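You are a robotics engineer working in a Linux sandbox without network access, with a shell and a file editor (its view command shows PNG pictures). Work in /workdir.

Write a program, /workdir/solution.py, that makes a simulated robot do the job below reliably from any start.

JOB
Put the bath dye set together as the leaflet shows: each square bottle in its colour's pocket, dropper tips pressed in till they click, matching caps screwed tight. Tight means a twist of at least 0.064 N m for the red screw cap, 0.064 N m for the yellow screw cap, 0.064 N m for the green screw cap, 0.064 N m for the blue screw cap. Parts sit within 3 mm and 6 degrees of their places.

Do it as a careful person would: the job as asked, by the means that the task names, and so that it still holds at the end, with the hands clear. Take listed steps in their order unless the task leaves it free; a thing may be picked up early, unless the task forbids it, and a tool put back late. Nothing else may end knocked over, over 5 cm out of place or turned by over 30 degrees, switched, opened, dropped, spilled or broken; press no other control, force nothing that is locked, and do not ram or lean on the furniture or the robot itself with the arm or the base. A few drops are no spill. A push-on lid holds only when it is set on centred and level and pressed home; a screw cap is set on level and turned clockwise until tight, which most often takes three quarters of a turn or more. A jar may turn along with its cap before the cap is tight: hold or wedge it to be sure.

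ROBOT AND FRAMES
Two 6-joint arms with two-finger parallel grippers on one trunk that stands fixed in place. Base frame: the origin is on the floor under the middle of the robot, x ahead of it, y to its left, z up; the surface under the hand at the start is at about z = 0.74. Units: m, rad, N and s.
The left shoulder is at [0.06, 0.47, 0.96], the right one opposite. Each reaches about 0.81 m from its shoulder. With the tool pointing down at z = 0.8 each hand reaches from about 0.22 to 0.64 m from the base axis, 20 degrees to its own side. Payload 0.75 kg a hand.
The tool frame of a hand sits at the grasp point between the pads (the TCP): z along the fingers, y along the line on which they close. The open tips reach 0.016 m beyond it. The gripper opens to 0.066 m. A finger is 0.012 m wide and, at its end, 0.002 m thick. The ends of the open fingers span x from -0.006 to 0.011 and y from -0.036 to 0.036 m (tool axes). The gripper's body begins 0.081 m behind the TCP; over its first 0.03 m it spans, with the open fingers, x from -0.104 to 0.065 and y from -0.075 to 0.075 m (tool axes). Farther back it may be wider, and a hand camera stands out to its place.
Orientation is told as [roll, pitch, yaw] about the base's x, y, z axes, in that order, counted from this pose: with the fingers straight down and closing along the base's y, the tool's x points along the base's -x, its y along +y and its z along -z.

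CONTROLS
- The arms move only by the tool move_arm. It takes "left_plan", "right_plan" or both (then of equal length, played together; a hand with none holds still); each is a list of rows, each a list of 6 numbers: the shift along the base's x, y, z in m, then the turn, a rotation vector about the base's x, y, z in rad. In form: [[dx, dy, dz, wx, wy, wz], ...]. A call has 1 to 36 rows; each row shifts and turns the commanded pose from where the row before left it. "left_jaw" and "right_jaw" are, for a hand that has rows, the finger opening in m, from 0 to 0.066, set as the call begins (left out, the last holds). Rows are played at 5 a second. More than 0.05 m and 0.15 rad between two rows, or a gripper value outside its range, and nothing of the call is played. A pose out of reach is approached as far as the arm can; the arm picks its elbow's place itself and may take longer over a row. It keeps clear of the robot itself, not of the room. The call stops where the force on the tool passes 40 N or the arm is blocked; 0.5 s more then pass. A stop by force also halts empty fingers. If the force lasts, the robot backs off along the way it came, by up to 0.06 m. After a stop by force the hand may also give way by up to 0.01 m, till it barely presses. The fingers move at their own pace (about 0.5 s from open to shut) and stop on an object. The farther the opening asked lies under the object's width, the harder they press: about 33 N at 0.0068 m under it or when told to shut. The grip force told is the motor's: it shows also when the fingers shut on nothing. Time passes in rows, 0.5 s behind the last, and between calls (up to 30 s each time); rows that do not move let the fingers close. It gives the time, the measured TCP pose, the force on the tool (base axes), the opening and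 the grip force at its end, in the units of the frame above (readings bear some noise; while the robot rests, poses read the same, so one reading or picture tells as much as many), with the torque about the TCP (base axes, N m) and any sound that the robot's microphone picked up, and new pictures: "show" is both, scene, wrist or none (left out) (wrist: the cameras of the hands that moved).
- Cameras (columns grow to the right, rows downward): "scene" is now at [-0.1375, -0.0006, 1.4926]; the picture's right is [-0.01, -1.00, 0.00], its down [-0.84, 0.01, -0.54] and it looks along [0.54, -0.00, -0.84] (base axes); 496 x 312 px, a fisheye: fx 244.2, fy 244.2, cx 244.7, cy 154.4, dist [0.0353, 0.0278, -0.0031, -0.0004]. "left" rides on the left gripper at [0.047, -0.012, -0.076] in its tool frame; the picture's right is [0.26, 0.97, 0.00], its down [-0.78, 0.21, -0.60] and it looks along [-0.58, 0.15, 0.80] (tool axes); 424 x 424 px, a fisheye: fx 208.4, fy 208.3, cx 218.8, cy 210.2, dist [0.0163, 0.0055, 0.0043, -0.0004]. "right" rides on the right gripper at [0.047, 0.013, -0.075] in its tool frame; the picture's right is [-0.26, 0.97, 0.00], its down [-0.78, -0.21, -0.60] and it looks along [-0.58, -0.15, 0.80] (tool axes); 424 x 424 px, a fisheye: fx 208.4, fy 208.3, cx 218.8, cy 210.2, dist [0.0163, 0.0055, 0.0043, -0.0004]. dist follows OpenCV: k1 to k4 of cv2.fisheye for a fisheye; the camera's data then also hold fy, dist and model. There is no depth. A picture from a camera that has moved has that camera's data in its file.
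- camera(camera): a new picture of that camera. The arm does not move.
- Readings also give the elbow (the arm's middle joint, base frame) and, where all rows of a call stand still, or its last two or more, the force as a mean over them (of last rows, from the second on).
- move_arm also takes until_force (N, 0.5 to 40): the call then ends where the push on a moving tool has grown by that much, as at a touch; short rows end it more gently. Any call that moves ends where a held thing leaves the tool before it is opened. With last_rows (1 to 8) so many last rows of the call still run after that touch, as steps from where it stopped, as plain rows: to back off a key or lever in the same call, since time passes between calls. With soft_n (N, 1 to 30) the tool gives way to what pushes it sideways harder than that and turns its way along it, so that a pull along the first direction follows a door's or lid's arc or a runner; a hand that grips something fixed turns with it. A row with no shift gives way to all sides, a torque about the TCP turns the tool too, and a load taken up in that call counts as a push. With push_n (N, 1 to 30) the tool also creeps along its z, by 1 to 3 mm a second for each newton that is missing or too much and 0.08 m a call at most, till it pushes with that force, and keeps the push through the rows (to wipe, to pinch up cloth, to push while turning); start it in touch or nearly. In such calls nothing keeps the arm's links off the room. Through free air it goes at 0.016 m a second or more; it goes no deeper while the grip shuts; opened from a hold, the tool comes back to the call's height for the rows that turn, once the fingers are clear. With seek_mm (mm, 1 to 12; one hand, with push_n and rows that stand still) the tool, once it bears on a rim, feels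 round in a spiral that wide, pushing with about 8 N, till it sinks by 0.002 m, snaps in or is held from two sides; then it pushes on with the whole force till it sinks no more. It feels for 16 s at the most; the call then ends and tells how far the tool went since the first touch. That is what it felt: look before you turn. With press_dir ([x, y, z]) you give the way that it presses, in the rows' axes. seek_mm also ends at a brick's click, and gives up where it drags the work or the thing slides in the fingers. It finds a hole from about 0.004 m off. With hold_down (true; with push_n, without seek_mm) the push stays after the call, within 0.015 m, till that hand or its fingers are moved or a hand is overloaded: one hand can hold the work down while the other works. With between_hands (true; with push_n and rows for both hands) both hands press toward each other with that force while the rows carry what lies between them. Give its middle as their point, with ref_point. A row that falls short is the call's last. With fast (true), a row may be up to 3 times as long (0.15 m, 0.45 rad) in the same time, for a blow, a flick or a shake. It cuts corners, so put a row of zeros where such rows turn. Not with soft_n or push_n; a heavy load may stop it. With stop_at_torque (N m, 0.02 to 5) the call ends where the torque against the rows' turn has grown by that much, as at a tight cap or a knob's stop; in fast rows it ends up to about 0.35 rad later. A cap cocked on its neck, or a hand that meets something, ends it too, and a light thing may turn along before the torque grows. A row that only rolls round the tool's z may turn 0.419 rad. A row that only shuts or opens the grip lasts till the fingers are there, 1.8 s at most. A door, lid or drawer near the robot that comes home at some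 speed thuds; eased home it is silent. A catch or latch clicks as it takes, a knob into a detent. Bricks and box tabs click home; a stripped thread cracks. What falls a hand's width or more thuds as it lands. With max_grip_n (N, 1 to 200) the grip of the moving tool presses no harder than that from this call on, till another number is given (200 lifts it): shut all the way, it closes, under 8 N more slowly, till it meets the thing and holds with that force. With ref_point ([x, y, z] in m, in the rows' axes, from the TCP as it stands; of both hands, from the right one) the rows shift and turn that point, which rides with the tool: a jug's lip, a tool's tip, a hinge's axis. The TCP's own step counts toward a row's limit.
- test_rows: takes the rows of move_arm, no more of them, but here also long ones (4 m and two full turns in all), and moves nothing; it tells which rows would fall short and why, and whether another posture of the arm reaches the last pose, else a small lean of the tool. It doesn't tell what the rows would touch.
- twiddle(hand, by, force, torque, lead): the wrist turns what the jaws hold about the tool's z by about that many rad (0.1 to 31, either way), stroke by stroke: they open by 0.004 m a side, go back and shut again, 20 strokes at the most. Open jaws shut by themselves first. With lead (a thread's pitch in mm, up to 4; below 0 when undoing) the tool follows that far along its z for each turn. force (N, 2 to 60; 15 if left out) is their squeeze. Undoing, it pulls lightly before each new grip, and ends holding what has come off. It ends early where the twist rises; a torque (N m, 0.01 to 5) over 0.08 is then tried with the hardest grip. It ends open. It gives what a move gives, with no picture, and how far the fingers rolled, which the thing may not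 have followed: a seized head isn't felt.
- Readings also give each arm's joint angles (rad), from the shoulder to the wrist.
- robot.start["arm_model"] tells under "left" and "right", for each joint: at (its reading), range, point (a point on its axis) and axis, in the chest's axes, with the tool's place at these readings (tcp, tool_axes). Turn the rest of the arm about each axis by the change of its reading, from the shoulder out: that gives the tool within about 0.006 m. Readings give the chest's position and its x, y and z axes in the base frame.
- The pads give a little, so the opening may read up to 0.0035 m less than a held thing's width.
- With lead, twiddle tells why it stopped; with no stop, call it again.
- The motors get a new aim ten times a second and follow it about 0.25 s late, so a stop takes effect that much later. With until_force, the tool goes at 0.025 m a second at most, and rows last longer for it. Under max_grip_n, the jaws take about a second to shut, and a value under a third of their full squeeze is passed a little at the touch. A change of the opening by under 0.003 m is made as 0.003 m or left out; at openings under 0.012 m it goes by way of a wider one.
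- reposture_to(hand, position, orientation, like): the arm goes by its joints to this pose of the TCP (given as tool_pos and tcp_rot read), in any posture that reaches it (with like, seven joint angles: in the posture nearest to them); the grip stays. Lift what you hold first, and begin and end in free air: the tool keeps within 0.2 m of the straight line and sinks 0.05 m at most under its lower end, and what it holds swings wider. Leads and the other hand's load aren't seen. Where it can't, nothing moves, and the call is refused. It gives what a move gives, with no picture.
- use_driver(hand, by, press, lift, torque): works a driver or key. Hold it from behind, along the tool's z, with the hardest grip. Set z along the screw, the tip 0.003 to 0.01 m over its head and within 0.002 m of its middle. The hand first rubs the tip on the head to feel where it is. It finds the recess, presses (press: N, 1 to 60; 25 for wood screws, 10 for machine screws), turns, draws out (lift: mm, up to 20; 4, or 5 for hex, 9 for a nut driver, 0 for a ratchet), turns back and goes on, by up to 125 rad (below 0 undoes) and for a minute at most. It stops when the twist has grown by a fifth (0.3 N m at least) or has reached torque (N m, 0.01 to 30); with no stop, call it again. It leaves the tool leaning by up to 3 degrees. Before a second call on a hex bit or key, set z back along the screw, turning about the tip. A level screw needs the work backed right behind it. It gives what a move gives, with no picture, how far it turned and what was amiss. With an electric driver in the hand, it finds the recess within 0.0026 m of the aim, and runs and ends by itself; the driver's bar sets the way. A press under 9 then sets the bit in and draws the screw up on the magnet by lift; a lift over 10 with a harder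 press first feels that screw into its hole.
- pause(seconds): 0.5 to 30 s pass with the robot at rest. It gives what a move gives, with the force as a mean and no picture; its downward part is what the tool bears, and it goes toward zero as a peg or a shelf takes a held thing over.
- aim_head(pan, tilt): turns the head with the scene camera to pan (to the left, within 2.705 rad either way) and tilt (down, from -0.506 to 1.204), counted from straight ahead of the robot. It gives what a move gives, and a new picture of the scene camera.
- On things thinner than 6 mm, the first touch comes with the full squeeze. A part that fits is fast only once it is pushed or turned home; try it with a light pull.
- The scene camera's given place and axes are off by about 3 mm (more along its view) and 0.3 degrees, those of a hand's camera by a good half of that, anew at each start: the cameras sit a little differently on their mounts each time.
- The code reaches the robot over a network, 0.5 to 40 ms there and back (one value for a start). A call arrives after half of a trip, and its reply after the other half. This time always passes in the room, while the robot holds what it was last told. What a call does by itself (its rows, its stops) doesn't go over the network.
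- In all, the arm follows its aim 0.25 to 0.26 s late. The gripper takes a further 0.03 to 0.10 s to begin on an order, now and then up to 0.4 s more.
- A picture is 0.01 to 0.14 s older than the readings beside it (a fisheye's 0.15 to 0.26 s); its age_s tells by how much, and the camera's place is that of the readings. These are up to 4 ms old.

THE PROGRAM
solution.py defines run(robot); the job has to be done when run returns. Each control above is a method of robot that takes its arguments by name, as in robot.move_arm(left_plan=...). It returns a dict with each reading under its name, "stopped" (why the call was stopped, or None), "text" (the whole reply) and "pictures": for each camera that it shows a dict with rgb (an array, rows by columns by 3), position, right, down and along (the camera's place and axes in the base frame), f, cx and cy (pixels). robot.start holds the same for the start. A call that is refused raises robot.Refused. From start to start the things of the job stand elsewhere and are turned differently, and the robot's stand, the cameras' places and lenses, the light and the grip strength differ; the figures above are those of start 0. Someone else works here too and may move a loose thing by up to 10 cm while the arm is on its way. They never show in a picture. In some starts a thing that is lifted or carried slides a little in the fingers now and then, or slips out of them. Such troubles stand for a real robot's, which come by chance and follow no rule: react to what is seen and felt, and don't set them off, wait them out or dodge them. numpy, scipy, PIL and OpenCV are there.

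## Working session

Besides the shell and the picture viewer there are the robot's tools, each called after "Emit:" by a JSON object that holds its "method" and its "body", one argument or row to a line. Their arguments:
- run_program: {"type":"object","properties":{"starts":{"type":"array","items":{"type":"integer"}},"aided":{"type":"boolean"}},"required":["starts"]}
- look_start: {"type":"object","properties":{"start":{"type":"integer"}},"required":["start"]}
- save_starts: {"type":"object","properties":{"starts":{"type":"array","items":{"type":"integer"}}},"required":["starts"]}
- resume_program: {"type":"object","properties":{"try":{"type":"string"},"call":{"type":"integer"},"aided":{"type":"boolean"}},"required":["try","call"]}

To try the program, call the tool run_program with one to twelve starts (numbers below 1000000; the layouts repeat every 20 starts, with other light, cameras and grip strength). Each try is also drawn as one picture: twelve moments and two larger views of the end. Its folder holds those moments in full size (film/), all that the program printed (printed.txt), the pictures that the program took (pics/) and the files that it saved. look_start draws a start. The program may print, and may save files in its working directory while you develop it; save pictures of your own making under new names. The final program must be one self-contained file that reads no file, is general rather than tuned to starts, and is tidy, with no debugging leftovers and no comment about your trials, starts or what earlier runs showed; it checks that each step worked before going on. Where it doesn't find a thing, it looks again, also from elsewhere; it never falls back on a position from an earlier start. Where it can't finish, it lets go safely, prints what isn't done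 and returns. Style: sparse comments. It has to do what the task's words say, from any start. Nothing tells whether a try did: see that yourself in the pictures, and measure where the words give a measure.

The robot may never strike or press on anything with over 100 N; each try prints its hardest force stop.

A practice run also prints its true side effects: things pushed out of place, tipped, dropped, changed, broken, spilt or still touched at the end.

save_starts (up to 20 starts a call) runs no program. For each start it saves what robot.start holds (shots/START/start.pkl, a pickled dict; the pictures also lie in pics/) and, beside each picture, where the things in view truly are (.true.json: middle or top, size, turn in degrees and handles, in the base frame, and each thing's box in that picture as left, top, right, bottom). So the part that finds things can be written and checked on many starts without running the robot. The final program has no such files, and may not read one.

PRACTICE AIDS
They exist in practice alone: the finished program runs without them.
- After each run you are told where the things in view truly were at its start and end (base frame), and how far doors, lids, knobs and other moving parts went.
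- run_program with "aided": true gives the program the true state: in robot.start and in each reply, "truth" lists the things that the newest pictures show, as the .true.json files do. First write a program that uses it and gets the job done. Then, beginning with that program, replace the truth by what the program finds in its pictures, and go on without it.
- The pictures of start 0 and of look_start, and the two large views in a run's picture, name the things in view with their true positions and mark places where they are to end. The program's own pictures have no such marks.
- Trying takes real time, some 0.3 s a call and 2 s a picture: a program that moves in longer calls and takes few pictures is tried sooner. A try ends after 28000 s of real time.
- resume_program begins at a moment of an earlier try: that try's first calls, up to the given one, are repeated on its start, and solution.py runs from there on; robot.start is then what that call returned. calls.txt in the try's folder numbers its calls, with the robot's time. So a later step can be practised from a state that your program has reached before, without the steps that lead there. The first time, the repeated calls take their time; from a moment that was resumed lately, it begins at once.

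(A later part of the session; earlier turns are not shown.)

View /workdir/view/f.png

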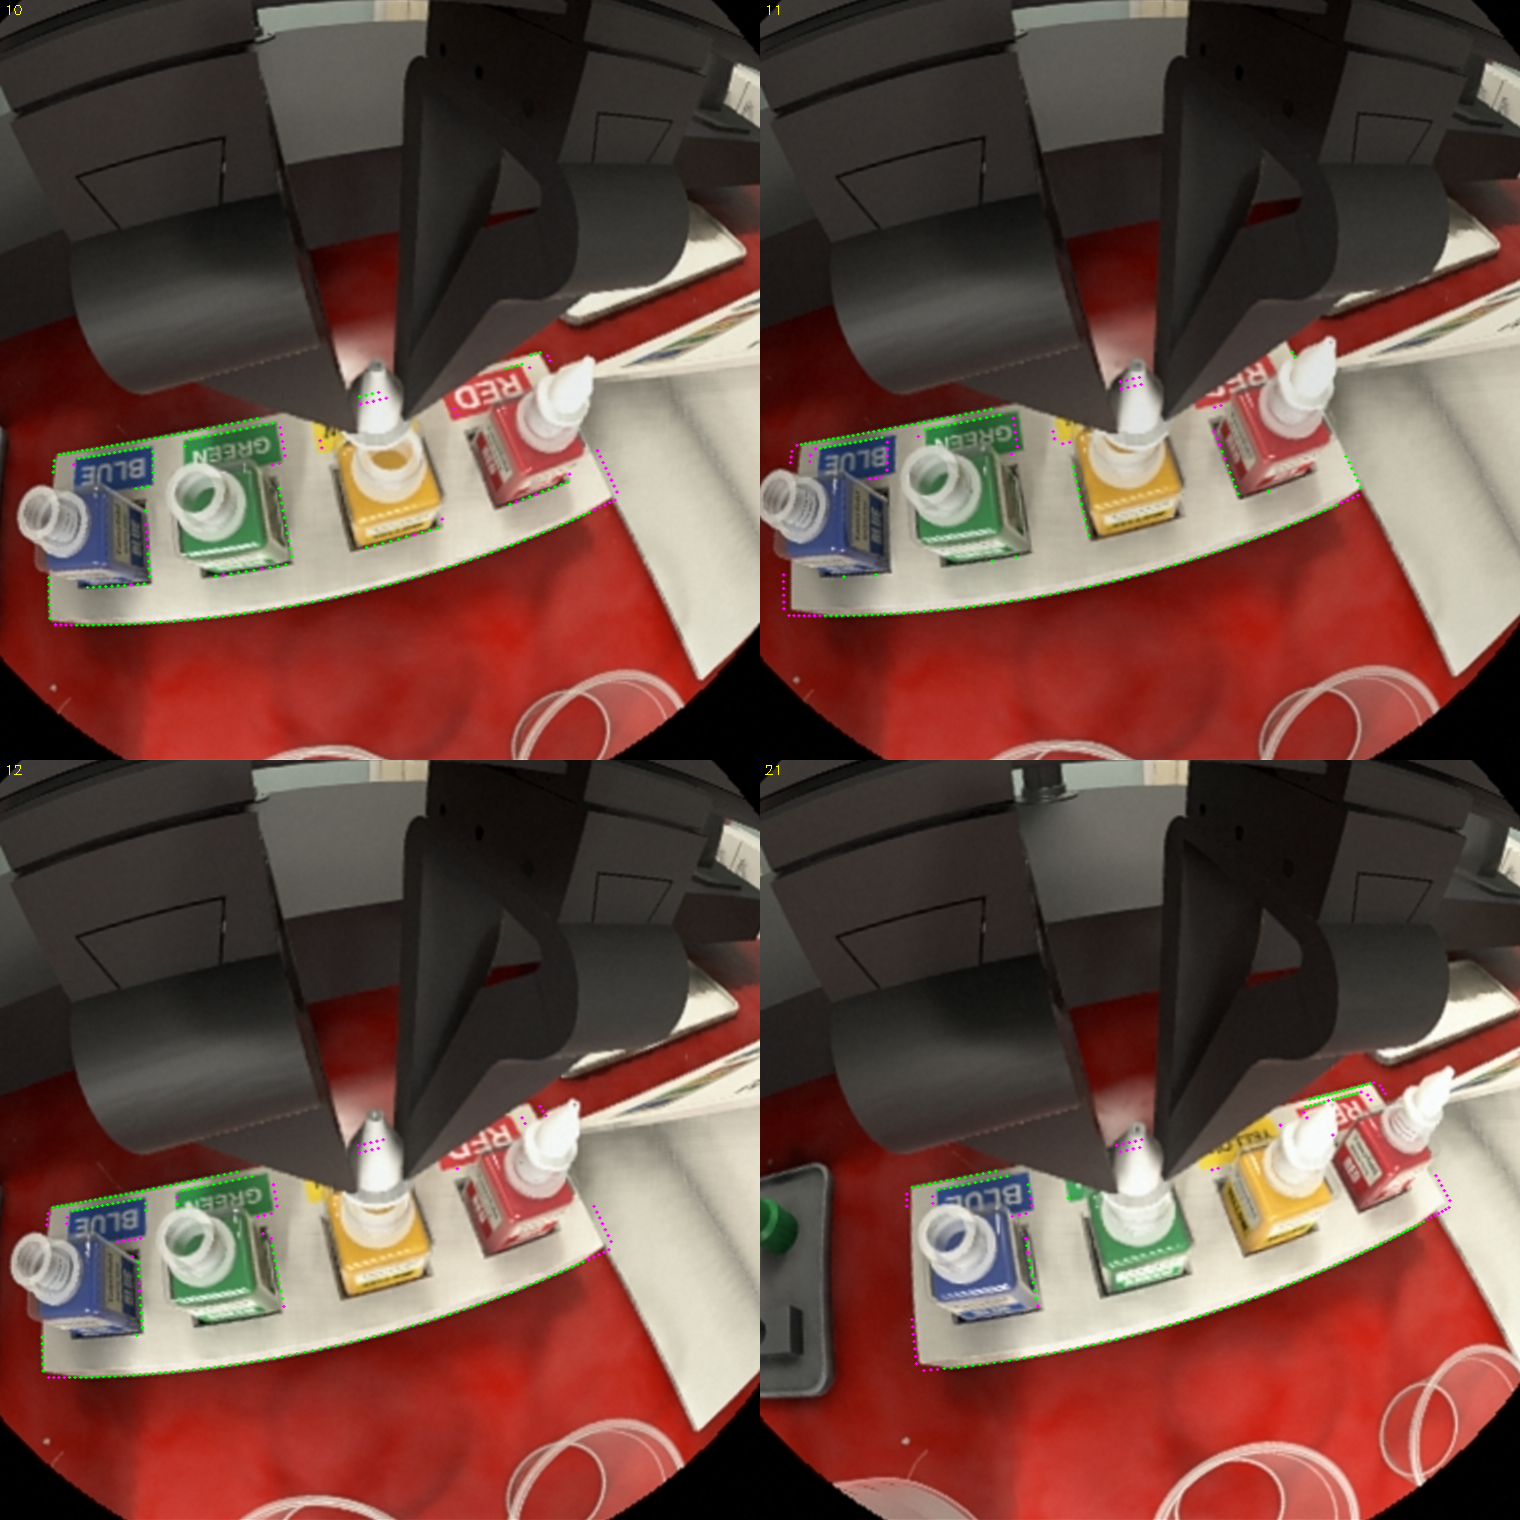

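```bash
cd /workdir && ls && wc -l src/*.py tools/xdev.py && cat src/a_geom.py src/b_edges.py
```

```text
__pycache__
pics
runs
shots
solution.py
src
start0
tools
view
  157 src/a_geom.py
  130 src/b_edges.py
   37 src/c_fingers.py
   49 src/c_round.py
   65 src/c_stand.py
  104 src/c_types.py
  278 src/d_arm.py
   54 src/e_room.py
  137 src/f_workplace.py
  372 src/g_job.py
  121 tools/xdev.py
 1504 total
"""Assembles the bath dye set: bottles into their pockets, dropper tips pressed in, caps screwed on."""
import itertools
from functools import cached_property

import cv2
import numpy as np
from scipy.spatial.transform import Rotation

UP = np.array([0.0, 0.0, 1.0])
DOWNWARD = np.diag([-1.0, 1.0, -1.0])
TABLE = 0.74
HUES = {"red": (355, 24, 0.33), "yellow": (46, 22, 0.38), "green": (135, 45, 0.2), "blue": (228, 38, 0.17)}  # hue, width, saturation


def turn(w):
    return cv2.Rodrigues(np.asarray(w, float))[0]


def turn_of(R):
    return Rotation.from_matrix(R).as_rotvec()


def yawed(angle):
    return turn([0.0, 0.0, angle])


def yaw_of(R):
    return float(np.arctan2(R[1, 0], R[0, 0]))


def wrap(angle, period=2 * np.pi):
    return (angle + period / 2) % period - period / 2


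def norm(v):
    return float(np.linalg.norm(v))


def ramp(value, zero, one):
    return np.clip((value - zero) / (one - zero), 0, 1)


def unit(v):
    return v / (np.linalg.norm(v, axis=-1, keepdims=True) + 1e-12)


class Pose:
    def __init__(self, p, R=None):
        self.p = np.array(p, float)
        self.R = np.eye(3) if R is None else np.array(R, float)

    def __call__(self, points):
        return np.asarray(points, float) @ self.R.T + self.p

    def __matmul__(self, other):
        return Pose(self(other.p), self.R @ other.R)

    def inv(self):
        return Pose(-self.R.T @ self.p, self.R.T)

    def moved(self, shift, spin=(0, 0, 0)):
        return Pose(self.p + shift, turn(spin) @ self.R)

    def to(self, other):
        return np.r_[other.p - self.p, turn_of(other.R @ self.R.T)]

    def raised(self, height):
        return Pose(self.p + height * UP, self.R)


def squared_up(M):
    u, _, v = np.linalg.svd(np.asarray(M, float))
    return u @ v


class View:
    """A fisheye picture and the pose of its camera."""

    def __init__(self, picture):
        self.rgb = np.asarray(picture["rgb"], np.float32)
        self.f = np.array([picture["f"], picture.get("fy", picture["f"])])
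        self.centre = np.array([picture["cx"], picture["cy"]])
        self.k = np.asarray(picture.get("dist", np.zeros(4)), float)
        axes = np.array([picture["right"], picture["down"], picture["along"]]).T
        self.cam = Pose(picture["position"], squared_up(axes))
        self.free = np.ones(self.rgb.shape[:2], np.float32)
        self.tool = None

    def bend(self, t):
        s = t * t
        return t * (1 + s * (self.k[0] + s * (self.k[1] + s * (self.k[2] + s * self.k[3]))))

    def project(self, points):
        c = (np.asarray(points) - self.cam.p) @ self.cam.R
        r = np.hypot(c[..., 0], c[..., 1]) + 1e-12
        angle = np.minimum(np.arctan2(r, c[..., 2]), 1.6)
        return c[..., :2] * (self.bend(angle) / r)[..., None] * self.f + self.centre

    def rays(self, pixels):
        m = (np.asarray(pixels, float) - self.centre) / self.f
        d = np.hypot(m[..., 0], m[..., 1]) + 1e-12
        grid = np.linspace(0, 1.6, 400)
        t = np.interp(d, self.bend(grid), grid)
        return np.concatenate([m * (np.sin(t) / d)[..., None], np.cos(t)[..., None]], -1) @ self.cam.R.T

    def on_level(self, pixels, z):
        r = self.rays(pixels)
        return self.cam.p + r * ((z - self.cam.p[2]) / r[..., 2])[..., None]

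    def read(self, pixels, image=None):
        q = np.asarray(pixels, np.float32)
        image = self.rgb if image is None else image
        grid = q.reshape(1, -1, 2) if q.ndim != 3 else q
        out = cv2.remap(image, grid[..., 0], grid[..., 1], cv2.INTER_LINEAR)
        return out.reshape(q.shape[:-1] + image.shape[2:])

    def sample(self, points, image=None):
        return self.read(self.project(points), image)

    def hide(self, points):
        """Marks the pixels within the points' outline as showing nothing of use."""
        cv2.fillConvexPoly(self.free, cv2.convexHull(np.round(self.project(points)).astype(np.int32)), 0)

    @cached_property
    def smooth(self):
        return cv2.GaussianBlur(self.rgb, (0, 0), 0.8)

    @cached_property
    def grain(self):
        """The direction across the edges as a doubled angle, of length 1 where they are strong."""
        gx, gy = [cv2.Sobel(self.smooth, cv2.CV_32F, *order) / 8 for order in ((1, 0), (0, 1))]
        xx, xy, yy = (gx * gx).mean(2), (gx * gy).mean(2), (gy * gy).mean(2)
        return np.stack([xx - yy, 2 * xy], -1) / (xx + yy + 2.5 ** 2)[..., None]

    @cached_property
    def likeness(self):
        """How much each pixel looks like each of the colours, like white, and dimmer than something near it."""
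        hue, _, top = np.moveaxis(cv2.cvtColor(self.smooth, cv2.COLOR_RGB2HSV), -1, 0)
        saturation = (top - self.smooth.min(-1)) / (top + 10)
        out = {colour: ramp(saturation, 0.55 * full, full) * ramp(np.abs(wrap(hue - middle, 360)), width + 6, width - 4)
               for colour, (middle, width, full) in HUES.items()}
        low = self.smooth.min(-1)
        dim = ramp(low / (cv2.dilate(low, np.ones((21, 21), np.uint8)) + 1), 0.85, 0.7)
        return {**out, "white": ramp(saturation, 0.45, 0.28) * ramp(top, 55, 105), "dim": dim}


def level_grid(centre, half, step, yaw=0.0):
    """World points of a horizontal raster; columns run along the yawed x, rows along the yawed y."""
    x, y = np.meshgrid(*[np.arange(-round(h / step), round(h / step) + 1) * step for h in half])
    return Pose(centre, yawed(yaw))(np.stack([x, y, 0 * x], -1))



def box(x, y, z, spacing=0.012):
    """Points that fill a box, given its extent along each axis."""
    axes = [np.linspace(low, high, int((high - low) / spacing) + 2) for low, high in (x, y, z)]
    return np.stack(np.meshgrid(*axes), -1).reshape(-1, 3)

class Edges:
    """Samples on a thing's edges: point, tangent, outward normal, and the colour step expected outward."""

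    def __init__(self, point, tangent, normal, step, group=0):
        self.point, self.tangent, self.normal = point, tangent, normal
        self.step = np.broadcast_to(np.asarray(step, float), point.shape).copy()
        self.group = np.broadcast_to(group, len(point)).copy()

    def fields(self):
        return self.point, self.tangent, self.normal, self.step, self.group

    def __add__(self, other):
        return Edges(*[np.concatenate(pair) for pair in zip(self.fields(), other.fields())])

    def __getitem__(self, keep):
        return Edges(*[f[keep] for f in self.fields()])

    def __len__(self):
        return len(self.point)


def joined(parts):
    return sum(parts[1:], parts[0])


def line(a, b, normal, step, group=0, spacing=0.003):
    a, b = np.array(a, float), np.array(b, float)
    t = np.linspace(0, 1, max(2, int(norm(b - a) / spacing) + 1))[:, None]
    ones = np.ones_like(t)
    return Edges(a + t * (b - a), ones * unit(b - a), ones * np.array(normal, float), step, group)


def rectangle(centre, size, step, group=0, spacing=0.003, trim=0.003):
    sides = []
    for axis in (0, 1):
        along = np.eye(3)[1 - axis] * (size[1 - axis] / 2 - trim)
        for normal in (np.eye(3)[axis], -np.eye(3)[axis]):
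            middle = np.array(centre) + normal * size[axis] / 2
            sides.append(line(middle - along, middle + along, normal, step, group, spacing))
    return joined(sides)


def circle(radius, z, step, group=0, count=48):
    a = np.arange(count) * 2 * np.pi / count
    normal = np.stack([np.cos(a), np.sin(a), 0 * a], 1)
    return Edges(normal * radius + z * UP, np.cross(UP, normal), normal, step, group)


def find_edges(view, edges, pose, reach):
    """Looks across each projected sample for the expected step; gives its pixel, direction and strength."""
    at = view.project(pose(edges.point))
    along = unit(view.project(pose(edges.point + 1e-4 * edges.tangent)) - at)
    across = along[:, ::-1] * [-1, 1]
    outward = view.project(pose(edges.point + 1e-4 * edges.normal)) - at
    across *= np.sign((outward * across).sum(1))[:, None]
    s = np.arange(-reach - 1, reach + 1.01, 0.5)
    track = at[:, None] + across[:, None] * s[:, None]
    profile = sum(view.read(track + k * along[:, None]) for k in (-1, 0, 1)) / 3
    change = (profile[:, 3:] - profile[:, :-3]) / 1.5
    slope = (change * edges.step[:, None]).sum(2)
    unsigned = ~edges.step.any(1)
    slope[unsigned] = np.linalg.norm(change[unsigned], axis=2) / np.sqrt(3)
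    s = (s[3:] + s[:-3]) / 2
    k = np.argmax((slope * np.exp(-0.5 * (s / (reach + 0.5)) ** 2))[:, 1:-1], 1) + 1
    i = np.arange(len(at))
    a, b, c = slope[i, k - 1], slope[i, k], slope[i, k + 1]
    offset = s[k] + 0.25 * np.clip((a - c) / np.minimum(a - 2 * b + c, -1e-6), -2, 2)
    found = at + across * offset[:, None]
    seen = np.minimum(view.read(at, view.free), view.read(found, view.free)) > 0.9
    return found, across, np.where((b >= a) & (b >= c), b, 0) * seen, seen


def agreement(view, edges, pose, shifts):
    """How well the picture's edges run along the thing's, for each shift of its pose: 1 at best."""
    points = pose(edges.point)
    x, y = unit(view.project(pose(edges.point + 1e-4 * edges.tangent)) - view.project(points)).T
    pixels = view.project(points + shifts[:, None])
    free = view.read(pixels, view.free)
    agree = (view.read(pixels, view.grain) * np.stack([y * y - x * x, -2 * x * y], 1)).sum(2)
    return (agree * free).sum(1) / np.maximum(free.sum(1), 0.6 * len(edges))


def information(sigma):
    return np.diag(1 / np.asarray(sigma, float) ** 2)


def loosened(info, sigma):
    return np.linalg.inv(np.linalg.inv(info + 1e-3 * np.eye(6)) + np.diag(np.asarray(sigma, float) ** 2))


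class Fit:
    """A pose found in a picture; info is what that picture tells of it, known includes the prior."""

    def __init__(self, pose, info, known, hits, seen):
        self.pose, self.info, self.known, self.hits, self.seen = pose, info, known, hits, seen
        self.share = hits / max(seen, 1)


def fit_edges(view, model, prior, known, reaches=(6, 4, 3, 2, 2), floor=5.0, start=None):
    """Refines a pose so that the edges of model(eye), eye being the camera in the thing's frame, meet the picture's.

    known is the prior's information on shifts along, then turns about, the thing's own axes.
    Each group of edges may lie a little outward or inward, as blur and glare make it.
    """
    pose, bias = start or prior, np.zeros(4)
    weight = np.diag(np.r_[np.zeros(6), np.full(4, 1 / 0.25 ** 2)])
    weight[:6, :6] = known
    for reach in reaches:
        edges = model(pose.inv()(view.cam.p))
        found, across, strength, seen = find_edges(view, edges, pose, reach)
        use = strength > floor
        if use.sum() < 6:
            return Fit(prior, np.zeros((6, 6)), known, 0, int(seen.sum()))
        point, found, across = edges.point[use], found[use], across[use]
        groups = np.eye(4)[edges.group[use]]
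        scale = max(0.45, reach / 4)
        for _ in range(3):
            def miss(x):
                return ((view.project((pose @ Pose(x[:3], turn(x[3:])))(point)) - found) * across).sum(1)
            r = miss(np.zeros(6))
            J = np.column_stack([(miss(1e-5 * e) - r) / 1e-5 for e in np.eye(6)] + [groups])
            r = r + groups @ bias
            w = 1 / (1 + (r / scale) ** 2) ** 2 / (2 * scale) ** 2
            away = prior.inv() @ pose
            H = J.T @ (J * w[:, None]) + weight
            x = -np.linalg.solve(H, J.T @ (w * r) + weight @ np.r_[away.p, turn_of(away.R), bias])
            pose, bias = pose @ Pose(x[:3], turn(x[3:6])), bias + x[6:]
    total = np.linalg.inv(np.linalg.inv(H)[:6, :6])
    return Fit(pose, total - known, total, int((np.abs(r) < 0.8).sum()), int(seen.sum()))
```

```bash
cd /workdir && cat src/c_stand.py src/c_types.py
```

```text
COLOURS = ("red", "yellow", "green", "blue")
STAND_TOP = TABLE + 0.034
POCKET_PITCH = 0.062
POCKET_Y = 0.0075
LABEL_Y = -0.0277
LABEL_RGB = ((235, 70, 80), (240, 230, 90), (70, 195, 105), (60, 105, 215))
LABEL_STEP = ((0, 0.5, 0.5), (0, 0, 1), (1, 0, 0), (1, 0, 0))
GREY = np.full(3, 1 / 3)


def pocket_centre(k):
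    return np.array([(k - 1.5) * POCKET_PITCH, POCKET_Y, 0.0])


def stand_edges():
    parts = [rectangle((0, 0, -0.0005), (0.2594, 0.0837), (0, -0.5, -0.5), 0)]
    for k in range(4):
        parts.append(rectangle(pocket_centre(k) - 0.001 * UP, (0.0354, 0.0354), GREY, 1))
        parts.append(rectangle(((k - 1.5) * POCKET_PITCH, LABEL_Y, 0.0003), (0.0457, 0.0198), LABEL_STEP[k], 2))
    return joined(parts)


def stand_template(step):
    g = level_grid((0, 0, 0), (0.13, 0.042), step / 3)
    image = np.full(g.shape, 235, np.float32)
    for k in range(4):
        dx = np.abs(g[..., 0] - (k - 1.5) * POCKET_PITCH)
        image[(dx < 0.0177) & (np.abs(g[..., 1] - POCKET_Y) < 0.0177)] = 125
        image[(dx < 0.023) & (np.abs(g[..., 1] - LABEL_Y) < 0.01)] = LABEL_RGB[k]
    size = (2 * round(0.13 / step) + 1, 2 * round(0.042 / step) + 1)
    return cv2.GaussianBlur(cv2.resize(image, size, interpolation=cv2.INTER_AREA), (0, 0), 0.8)


def tints(rgb):
    """Brightness and two colour differences, little affected by the light's strength."""
    r, g, b = np.moveaxis(np.log(rgb + 25), -1, 0)
    return np.stack([0.7 * np.log(rgb.min(-1) + 25), r - g, 0.5 * (r + g) - b], -1).astype(np.float32)


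def match_stand(view, centre, half, yaws, step=0.003):
    """The best match of the stand's top within a square about centre: (score, pose)."""
    template = tints(stand_template(step))
    best = (-1.0, None)
    for yaw in yaws:
        grid = level_grid((*centre[:2], STAND_TOP), (half + 0.13, half + 0.042), step, yaw)
        image = tints(cv2.GaussianBlur(view.sample(grid), (0, 0), 0.6))
        free = view.sample(grid, view.free) > 0.5
        if free.sum() < template.size / 6:
            continue
        image[~free] = image[free].mean(0)
        _, score, _, (col, row) = cv2.minMaxLoc(cv2.matchTemplate(image, template, cv2.TM_CCOEFF_NORMED))
        if score > best[0]:
            best = (score, Pose(grid[row + template.shape[0] // 2, col + template.shape[1] // 2], yawed(yaw)))
    return best



def find_stand(view):
    """The stand's pose in a picture of the whole table, or None."""
    score, pose = match_stand(view, (0.4, 0.05), 0.3, np.radians(np.arange(-180, 180, 6)))
    if score < 0.45:
        return None
    pose = fit_edges(view, lambda _: STAND_EDGES, pose, information([0.01, 0.01, 0.001, 0.01, 0.01, 0.1]), (2, 1.5, 1)).pose
    return Pose((*pose.p[:2], STAND_TOP), yawed(yaw_of(pose.R)))


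class Part:
    """A loose part, upright along its frame's z.

    grips: where its frame lies along the tool's x and z, and its width there. clear, entry and seat: how high its
    frame is over the stand's top when it passes over what is there, when it begins to go in, and when it is home.
    """
    yaws = (0.0,)

    def __init__(self, colour):
        self.colour, self.pocket = colour, COLOURS.index(colour)
        self.name = f"{colour} {self.sort}"
        self.pose = self.last_seen = None

    def edges(self, eye):
        return self.solid.outline(eye)

    def hull(self):
        return self.solid.hull()


class Bottle(Part):
    sort, sure = "bottle", 0.52
    solid = Turned([(0, 61), (12.75, 61), (12.75, 63), (9.75, 63), (9.75, 76), (0, 76)])
    yaws = np.radians(np.arange(0, 90, 10))
    bottom, top, radius = 0.0, 0.076, 0.02
    grips, opening = [(0.0034, 0.0585, 0.034)], 0.052
    clear, entry, seat = 0.0, 0.0, -0.024

    def edges(self, eye):
        dye = np.array(LABEL_RGB[self.pocket], float)
        square = rectangle((0, 0, 0.0535), (0.0308, 0.0308), -unit(dye - dye.mean()), 2, 0.001)
        return self.solid.outline(eye) + self.solid.ring(eye, 6.5, 76) + square[~self.solid.hides(square.point, eye)]

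    def patches(self, eye):
        dye = circle(0.0142, 0.0535, 0, count=16).point
        return {"white": circle(0.0081, 0.076, 0, count=8).point, self.colour: dye[~self.solid.hides(dye, eye)]}

    def hull(self):
        return np.vstack([self.solid.hull(), box((-0.018, 0.018), (-0.018, 0.018), (0.024, 0.061), 0.04)])


class Tip(Part):
    sort, sure = "dropper tip", 0.58
    solid = Turned([(0, -10.8), (5.5, -10.8), (6.5, -8), (6.5, 0), (9.6, 0), (9.6, 1.2), (6.1, 1.2), (6.1, 10.7), (1.9, 21.9), (0, 21.9)])
    bottom, top, radius = -0.0108, 0.022, 0.01
    grips, opening = [(0.0034, 0.0195, 0.0122)], 0.032
    clear, entry, seat = 0.063, 0.063, 0.0548

    def __init__(self, colour):
        super().__init__(colour)
        self.name = f"dropper tip of the {colour} bottle"

    def patches(self, eye):
        return {"white": self.solid.inside((0.6, 6, 14)), "dim": self.solid.ring(eye, 13, 0, spacing=0.005).point}


class Cap(Part):
    sort, sure = "cap", 0.45
    solid = Turned([(0, 0), (13.9, 0), (13.9, 18.5), (10.4, 22), (10.0, 39.5), (8.7, 41), (0, 41)])
    bottom, top, radius = 0.0, 0.041, 0.014
    grips, opening = [(0.001, 0.027, 0.0278), (0.001, 0.044, 0.0204)], 0.044
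    clear, entry, seat, tight = 0.077, 0.057, 0.0445, 0.0385

    def patches(self, eye):
        return {self.colour: self.solid.inside((5, 15, 28, 38))}


def rate(view, part, pose, shifts):
    """How well the picture shows the part at pose, for each of the shifts: 0 to 1."""
    eye = pose.inv()(view.cam.p)
    score = np.ones(len(shifts))
    for colour, points in part.patches(eye).items():
        pixels = view.project(pose(points) + shifts[:, None])
        free = view.read(pixels, view.free)
        score *= ramp((view.read(pixels, view.likeness[colour]) * free).sum(1) / (free.sum(1) + 1), 0.1, 0.6)
    likely, spins = score > 0.2, np.zeros(len(shifts))
    score[~likely] = 0
    if likely.any():
        spun = [pose @ Pose((0, 0, 0), yawed(spin)) for spin in part.yaws]
        matches = [agreement(view, part.edges(p.inv()(view.cam.p))[::2], p, shifts[likely]) for p in spun]
        score[likely] *= np.max(matches, 0)
        spins[likely] = np.take(part.yaws, np.argmax(matches, 0))
    return score, spins


def scan(view, part, centre, half):
    """The places about centre, and at its height, where the part seems to stand: (score, pose), best first."""
    found, tile = [], min(half, 0.02)
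    for middle in level_grid(centre, (half - tile, half - tile), 2 * tile).reshape(-1, 3):
        sight = middle + part.top * UP - view.cam.p
        if sight @ view.cam.R[:, 2] < 0.4 * norm(sight) or -sight[2] < 0.5 * norm(sight):
            continue
        shifts = level_grid((0, 0, 0), (tile, tile), 1.3 * norm(sight) / view.f[0]).reshape(-1, 3)
        score, spins = rate(view, part, Pose(middle), shifts)
        best = np.argmax(score)
        if score[best] > 0.3:
            found.append((float(score[best]), Pose(middle + shifts[best], yawed(spins[best]))))
    kept = []
    for score, pose in sorted(found, key=lambda item: -item[0]):
        if all(norm(pose.p - other.p) > 0.025 for _, other in kept):
            kept.append((score, pose))
    return kept
```

```bash
cd /workdir && cat src/d_arm.py
```

```text
JOINTS = [0, 1, 3, 4, 5, 6]
STIFFNESS = np.array([100.0, 320.0, 300.0, 20.0, 85.0, 12.0])
STRAIGHTEST = 0.42
OPEN = 0.066
STILL = [0.0] * 6


class Setback(Exception):
    """A step did not go as planned; it may be tried again."""


class Unfinished(Exception):
    """The job can't be carried on."""


def hand(point, yaw=0.0):
    """The tool at point with its fingers straight down."""
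    return Pose(point, yawed(yaw) @ DOWNWARD)


class Chain:
    """Kinematics of one arm, from the robot's arm model."""

    def __init__(self, model, chest):
        self.rest = np.array(model["at"])[JOINTS]
        self.limits = np.array(model["range"])[JOINTS]
        self.points = chest(np.array(model["point"])[JOINTS])
        self.axes = unit(np.array(model["axis"])[JOINTS] @ chest.R.T)
        self.tool = chest @ Pose(model["tcp"], squared_up(np.array(model["tool_axes"]).T))
        self.shoulder = self.points[1]

    def solve(self, q):
        link, axes, points = Pose((0, 0, 0)), [], []
        for axis, point, angle in zip(self.axes, self.points, q - self.rest):
            axes.append(link.R @ axis)
            points.append(link(point))
            R = turn(axis * angle)
            link = link @ Pose(point - R @ point, R)
        tool = link @ self.tool
        return tool, np.vstack([np.cross(axes, tool.p - np.array(points)).T, np.array(axes).T])

    def forward(self, q):
        return self.solve(q)[0]

    def inverse(self, pose, q):
        q = np.array(q, float)
        for _ in range(25):
            tool, J = self.solve(q)
            miss = tool.to(pose)
            if np.abs(miss).max() < 1e-6:
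                break
            step = np.linalg.solve(J.T @ J + 1e-7 * np.eye(6), J.T @ miss)
            q += step * min(1.0, 0.25 / np.abs(step).max())
            q[2] = max(q[2], 0.26)
        return q


class Arm:
    """One arm, commanded in true poses: it allows for the joints' offsets and for their friction.

    A moving joint rests at aim + sag - play * direction; sag and play are learnt from each free move.
    """

    def __init__(self, robot, side):
        self.robot, self.side = robot, side
        self.sign = 1 if side == "left" else -1
        start = robot.start
        chest = Pose(start["chest position"], squared_up(np.array(start["chest axes"]).T))
        self.chain = Chain(start["arm_model"][side], chest)
        self.offsets = np.zeros(6)
        self.slack = np.column_stack([[0, 0.023, 0.007, 0, -0.001, 0], [0.003, 0.018, 0.007, 0.0035, 0.004, 0.003]])
        self.slack_cov = np.array([np.diag([(0.4 * play) ** 2, (0.25 * play) ** 2]) for play in self.slack[:, 1]])
        self.lead, self.heard = np.zeros(6), ""
        self.take(start)
        self.aim, self.aim_q, self.in_step = self.read_pose, self.q.copy(), False
        self.mount = self.read_pose.inv() @ View(start["pictures"][side]).cam
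        self.load = self.held = self.width = None

    def take(self, reply):
        self.reply = reply
        R = Rotation.from_euler("xyz", reply[self.side + "_tcp_rot"]).as_matrix() @ DOWNWARD
        self.read_pose = Pose(reply[self.side + "_tool_pos"], R)
        self.q = self.chain.inverse(self.read_pose, np.array(reply[self.side + "_joint angles"])[JOINTS])
        self.gap = reply[self.side + "_finger_gap"]
        self.push, self.twist = reply[self.side + "_force"][2], reply[self.side + "_moment"][2]
        self.heard += reply.get("text", "").partition("heard:")[2].partition("\n")[0]

    @property
    def pose(self):
        return self.chain.forward(self.q + self.offsets)

    def grips(self):
        return self.width - 0.0035 < self.gap < self.width + 0.0015

    def joints_for(self, pose, near):
        return self.chain.inverse(pose, near + self.offsets) - self.offsets

    def posture(self, pose):
        """The joint angles for pose, or None where it is out of reach."""
        x, y, _ = pose.p - self.chain.shoulder
        q = np.array([-self.sign * np.arctan2(y, x), 0.5, 1.3, 0.0, 1.35, 0.0])
        q[5] = -self.sign * turn_of(self.chain.forward(q).R.T @ pose.R)[2]
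        q = self.joints_for(pose, q)
        q[5] = wrap(q[5])
        low, high = self.chain.limits.T
        fits = q[2] > STRAIGHTEST and (q > low + 0.08).all() and (q < high - 0.08).all()
        return q if fits and norm(self.chain.forward(q + self.offsets).to(pose)) < 1e-4 else None

    def outward(self, point):
        return unit((point - self.chain.shoulder) * [1, 1, 0])

    def distance(self, point):
        return norm((point - self.chain.shoulder)[:2])

    def drawn_in(self, pose):
        """The pose, brought toward the shoulder as far as is needed to reach it."""
        for back in np.arange(0, 0.1, 0.004):
            if self.posture(pose.moved(-back * self.outward(pose.p))) is not None:
                return pose.moved(-back * self.outward(pose.p))
        return pose

    def admits(self, goal):
        """Whether the robot's own body leaves room for the tool at goal, and a little lower."""
        aims, q = [self.aim], self.q
        for pose in self.route([goal.raised(0.1), goal.raised(-0.006)], 0.05)[::-1][::2][::-1]:
            q = self.joints_for(pose, q)
            aims.append(self.chain.forward(q))
        rows = [a.to(b).tolist() for a, b in zip(aims, aims[1:])]
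        return "body" not in self.robot.test_rows(**{self.side + "_plan": rows})["text"]

    def learn(self, before, direction):
        travel = np.abs(self.q - before).max()
        for j in range(6):
            self.slack_cov[j, 0, 0] += 0.001 ** 2 + (0.03 * travel) ** 2
            if direction[j]:
                h = np.array([1.0, -direction[j]])
                spread = self.slack_cov[j] @ h
                gain = spread / (h @ spread + 0.0015 ** 2 + (0.03 * travel) ** 2)
                self.slack[j] += gain * (self.q[j] - self.aim_q[j] - h @ self.slack[j])
                self.slack_cov[j] -= np.outer(gain, spread)

    def send(self, aims, jaw=None, still=0, **options):
        """Plays the joint aims as rows, split where they are too long for one."""
        rows = []
        for q in aims:
            aim = self.chain.forward(q)
            step = self.aim.to(aim)
            count = int(max(norm(step[:3]) / 0.048, norm(step[3:]) / 0.145)) + 1
            rows += [(step / count).tolist()] * count
            self.aim, self.aim_q = aim, q
        rows = (rows + [STILL] * still) or [STILL]
        if jaw is not None:
            options[self.side + "_jaw"] = float(np.clip(jaw, 0, OPEN))
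        for i in range(0, len(rows), 36):
            self.take(self.robot.move_arm(**{self.side + "_plan": rows[i:i + 36]}, **options))
            if self.reply["stopped"] or "out of reach" in self.reply["text"]:
                self.aim, self.aim_q, self.in_step = self.read_pose, self.q.copy(), False
                raise Setback(f"the {self.side} arm was stopped: {self.reply['stopped'] or 'it cannot get there'}")

    def reposture(self, pose):
        """Goes to pose by the joints, after which the commanded pose is known exactly."""
        q = self.posture(pose)
        aim = self.chain.forward(q)
        angles = Rotation.from_matrix(aim.R @ DOWNWARD).as_euler("xyz")
        self.take(self.robot.reposture_to(hand=self.side, position=aim.p.tolist(), orientation=angles.tolist(),
                                          like=np.insert(q, 2, 0).tolist()))
        self.aim, self.aim_q, self.in_step = aim, q, True

    def follow(self, poses, **options):
        """Goes through the poses in free air."""
        sag, play = self.slack.T
        q, aim, aims, direction = self.q, self.aim_q, [], np.zeros(6)
        for pose in poses:
            goal = self.joints_for(pose, q)
            moving = np.abs(goal - q) > 0.0006
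            direction = np.where(moving, np.sign(goal - q), direction)
            taut = np.where(moving, q - sag + play * direction, aim)
            if not aims and np.abs(taut - aim).max() > 0.01 and np.abs(goal - q).max() > 0.01:
                aims.append(taut)
            aim = np.where(moving, goal - sag + play * direction, aim)
            q = np.where(moving, goal, q)
            aims.append(aim)
        before = self.q
        self.send(aims, **options)
        self.learn(before, direction)

    def bear(self, poses, push=0.0, **options):
        """Goes through the poses as on the last way down, pushing downward with that many newtons."""
        q, aims = self.q, []
        for pose in poses:
            q = self.joints_for(pose, q)
            aims.append(q + self.lead - push * self.chain.solve(q)[1][2] / STIFFNESS)
        self.send(aims, **options)

    def route(self, goals, step=0.03):
        """Poses along straight lines through the goals; the wrist rolls the way that its range allows."""
        poses, here, start = [], self.pose, self.q
        for goal in goals:
            end = self.posture(goal)
            way = here.to(goal)
            long_way = end is not None and abs(end[5] - start[5]) > 1.5
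            count = int(max(norm(way[:3]) / step, (abs(end[5] - start[5]) if long_way else norm(way[3:])) / 0.13)) + 1
            for t in np.arange(1, count + 1) / count:
                pose = here.moved(way[:3] * t, way[3:] * t)
                poses.append(Pose(pose.p, self.chain.forward(start + t * (end - start) + self.offsets).R) if long_way else pose)
            here, start = goal, start if end is None else end
        return poses

    def move(self, *goals, step=0.03, **options):
        self.follow(self.route(goals, step), **options)

    def settle(self, goal, within=0.0006, tries=6):
        for _ in range(tries):
            miss = self.pose.to(goal)
            if norm(miss[:2]) < within and abs(miss[2]) < 2 * within and norm(miss[3:]) < 0.012:
                return
            self.move(goal, step=0.006)

    def lower(self, goal, force=4.0):
        """Sinks toward goal till it is there or bears on something with that force; gives the height that is left."""
        self.move(goal.raised(self.pose.p[2] - goal.p[2] - 0.002))
        self.lead, free = self.aim_q - self.q, min(self.push, 5.0)
        height = left = self.pose.p[2] - goal.p[2]
        while height > 0:
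            height, before = max(0.0, height - 0.003), left
            self.bear([goal.raised(height)])
            left = self.pose.p[2] - goal.p[2]
            if self.push > free + force + (8.0 if before - left > 0.0015 else 0.0):
                break
        return left

    def relax(self):
        """Takes the push off the tool and leaves it where it is."""
        self.send([self.q - self.slack[:, 0]])

    def shut(self, force=200):
        self.send([], jaw=0, still=4 if force > 50 else 7, max_grip_n=force)

    def open(self, width):
        self.send([], jaw=width, still=2)

    def look(self):
        self.take(self.robot.pause(seconds=0.5))
        view = View(self.robot.camera(camera=self.side)["pictures"][self.side])
        view.q, view.gap, view.tool = self.q, self.gap, self.pose
        view.cam = view.tool @ self.mount
        view.free = past_fingers(view)
        return view

    def fit_mount(self, views):
        """Refines the camera's place on the gripper from the open fingers, which stay dark in all the views."""
        view = View({**self.robot.start["pictures"][self.side], "rgb": np.max([v.rgb for v in views], 0)})
        view.cam, edges = self.mount, finger_edges(views[0].gap)
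        shifts = box(*[(-0.007, 0.007)] * 3, 0.0008)
        start = Pose(shifts[np.argmax(agreement(view, edges, Pose((0, 0, 0)), shifts))])
        fit = fit_edges(view, lambda _: edges, Pose((0, 0, 0)), information([0.003] * 3 + [0.002] * 3), (3, 2, 2), start=start)
        if fit.share > 0.6:
            self.mount = fit.pose.inv() @ self.mount

    def calibrate(self, sightings, stand):
        """Finds the joint offsets that make all sightings of the level stand agree; gives its pose and the misfit."""
        spread = np.array([0.015, 0.015, 0.015, 0.06, 0.06, 0.06, 0.004, 0.004, 0.001, 0.012])
        whiten = [np.linalg.cholesky(loosened(info, [3e-4] * 3 + [4e-3] * 3)).T for _, _, info in sightings]

        def miss(x):
            place = stand.moved(x[6:9], x[9] * UP).inv()
            gaps = [place @ self.chain.forward(q + x[:6]) @ self.mount @ seen for q, seen, _ in sightings]
            return np.concatenate([x / spread] + [w @ np.r_[d.p, turn_of(d.R)] for w, d in zip(whiten, gaps)])

        x = np.zeros(10)
        for _ in range(4):
            r = miss(x)
            J = np.column_stack([(miss(x + 1e-6 * e) - r) / 1e-6 for e in np.eye(10)])
            x -= np.linalg.lstsq(J, r, rcond=None)[0]
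        self.offsets = x[:6]
        return stand.moved(x[6:9], x[9] * UP), float(np.abs(miss(x)).max())
```

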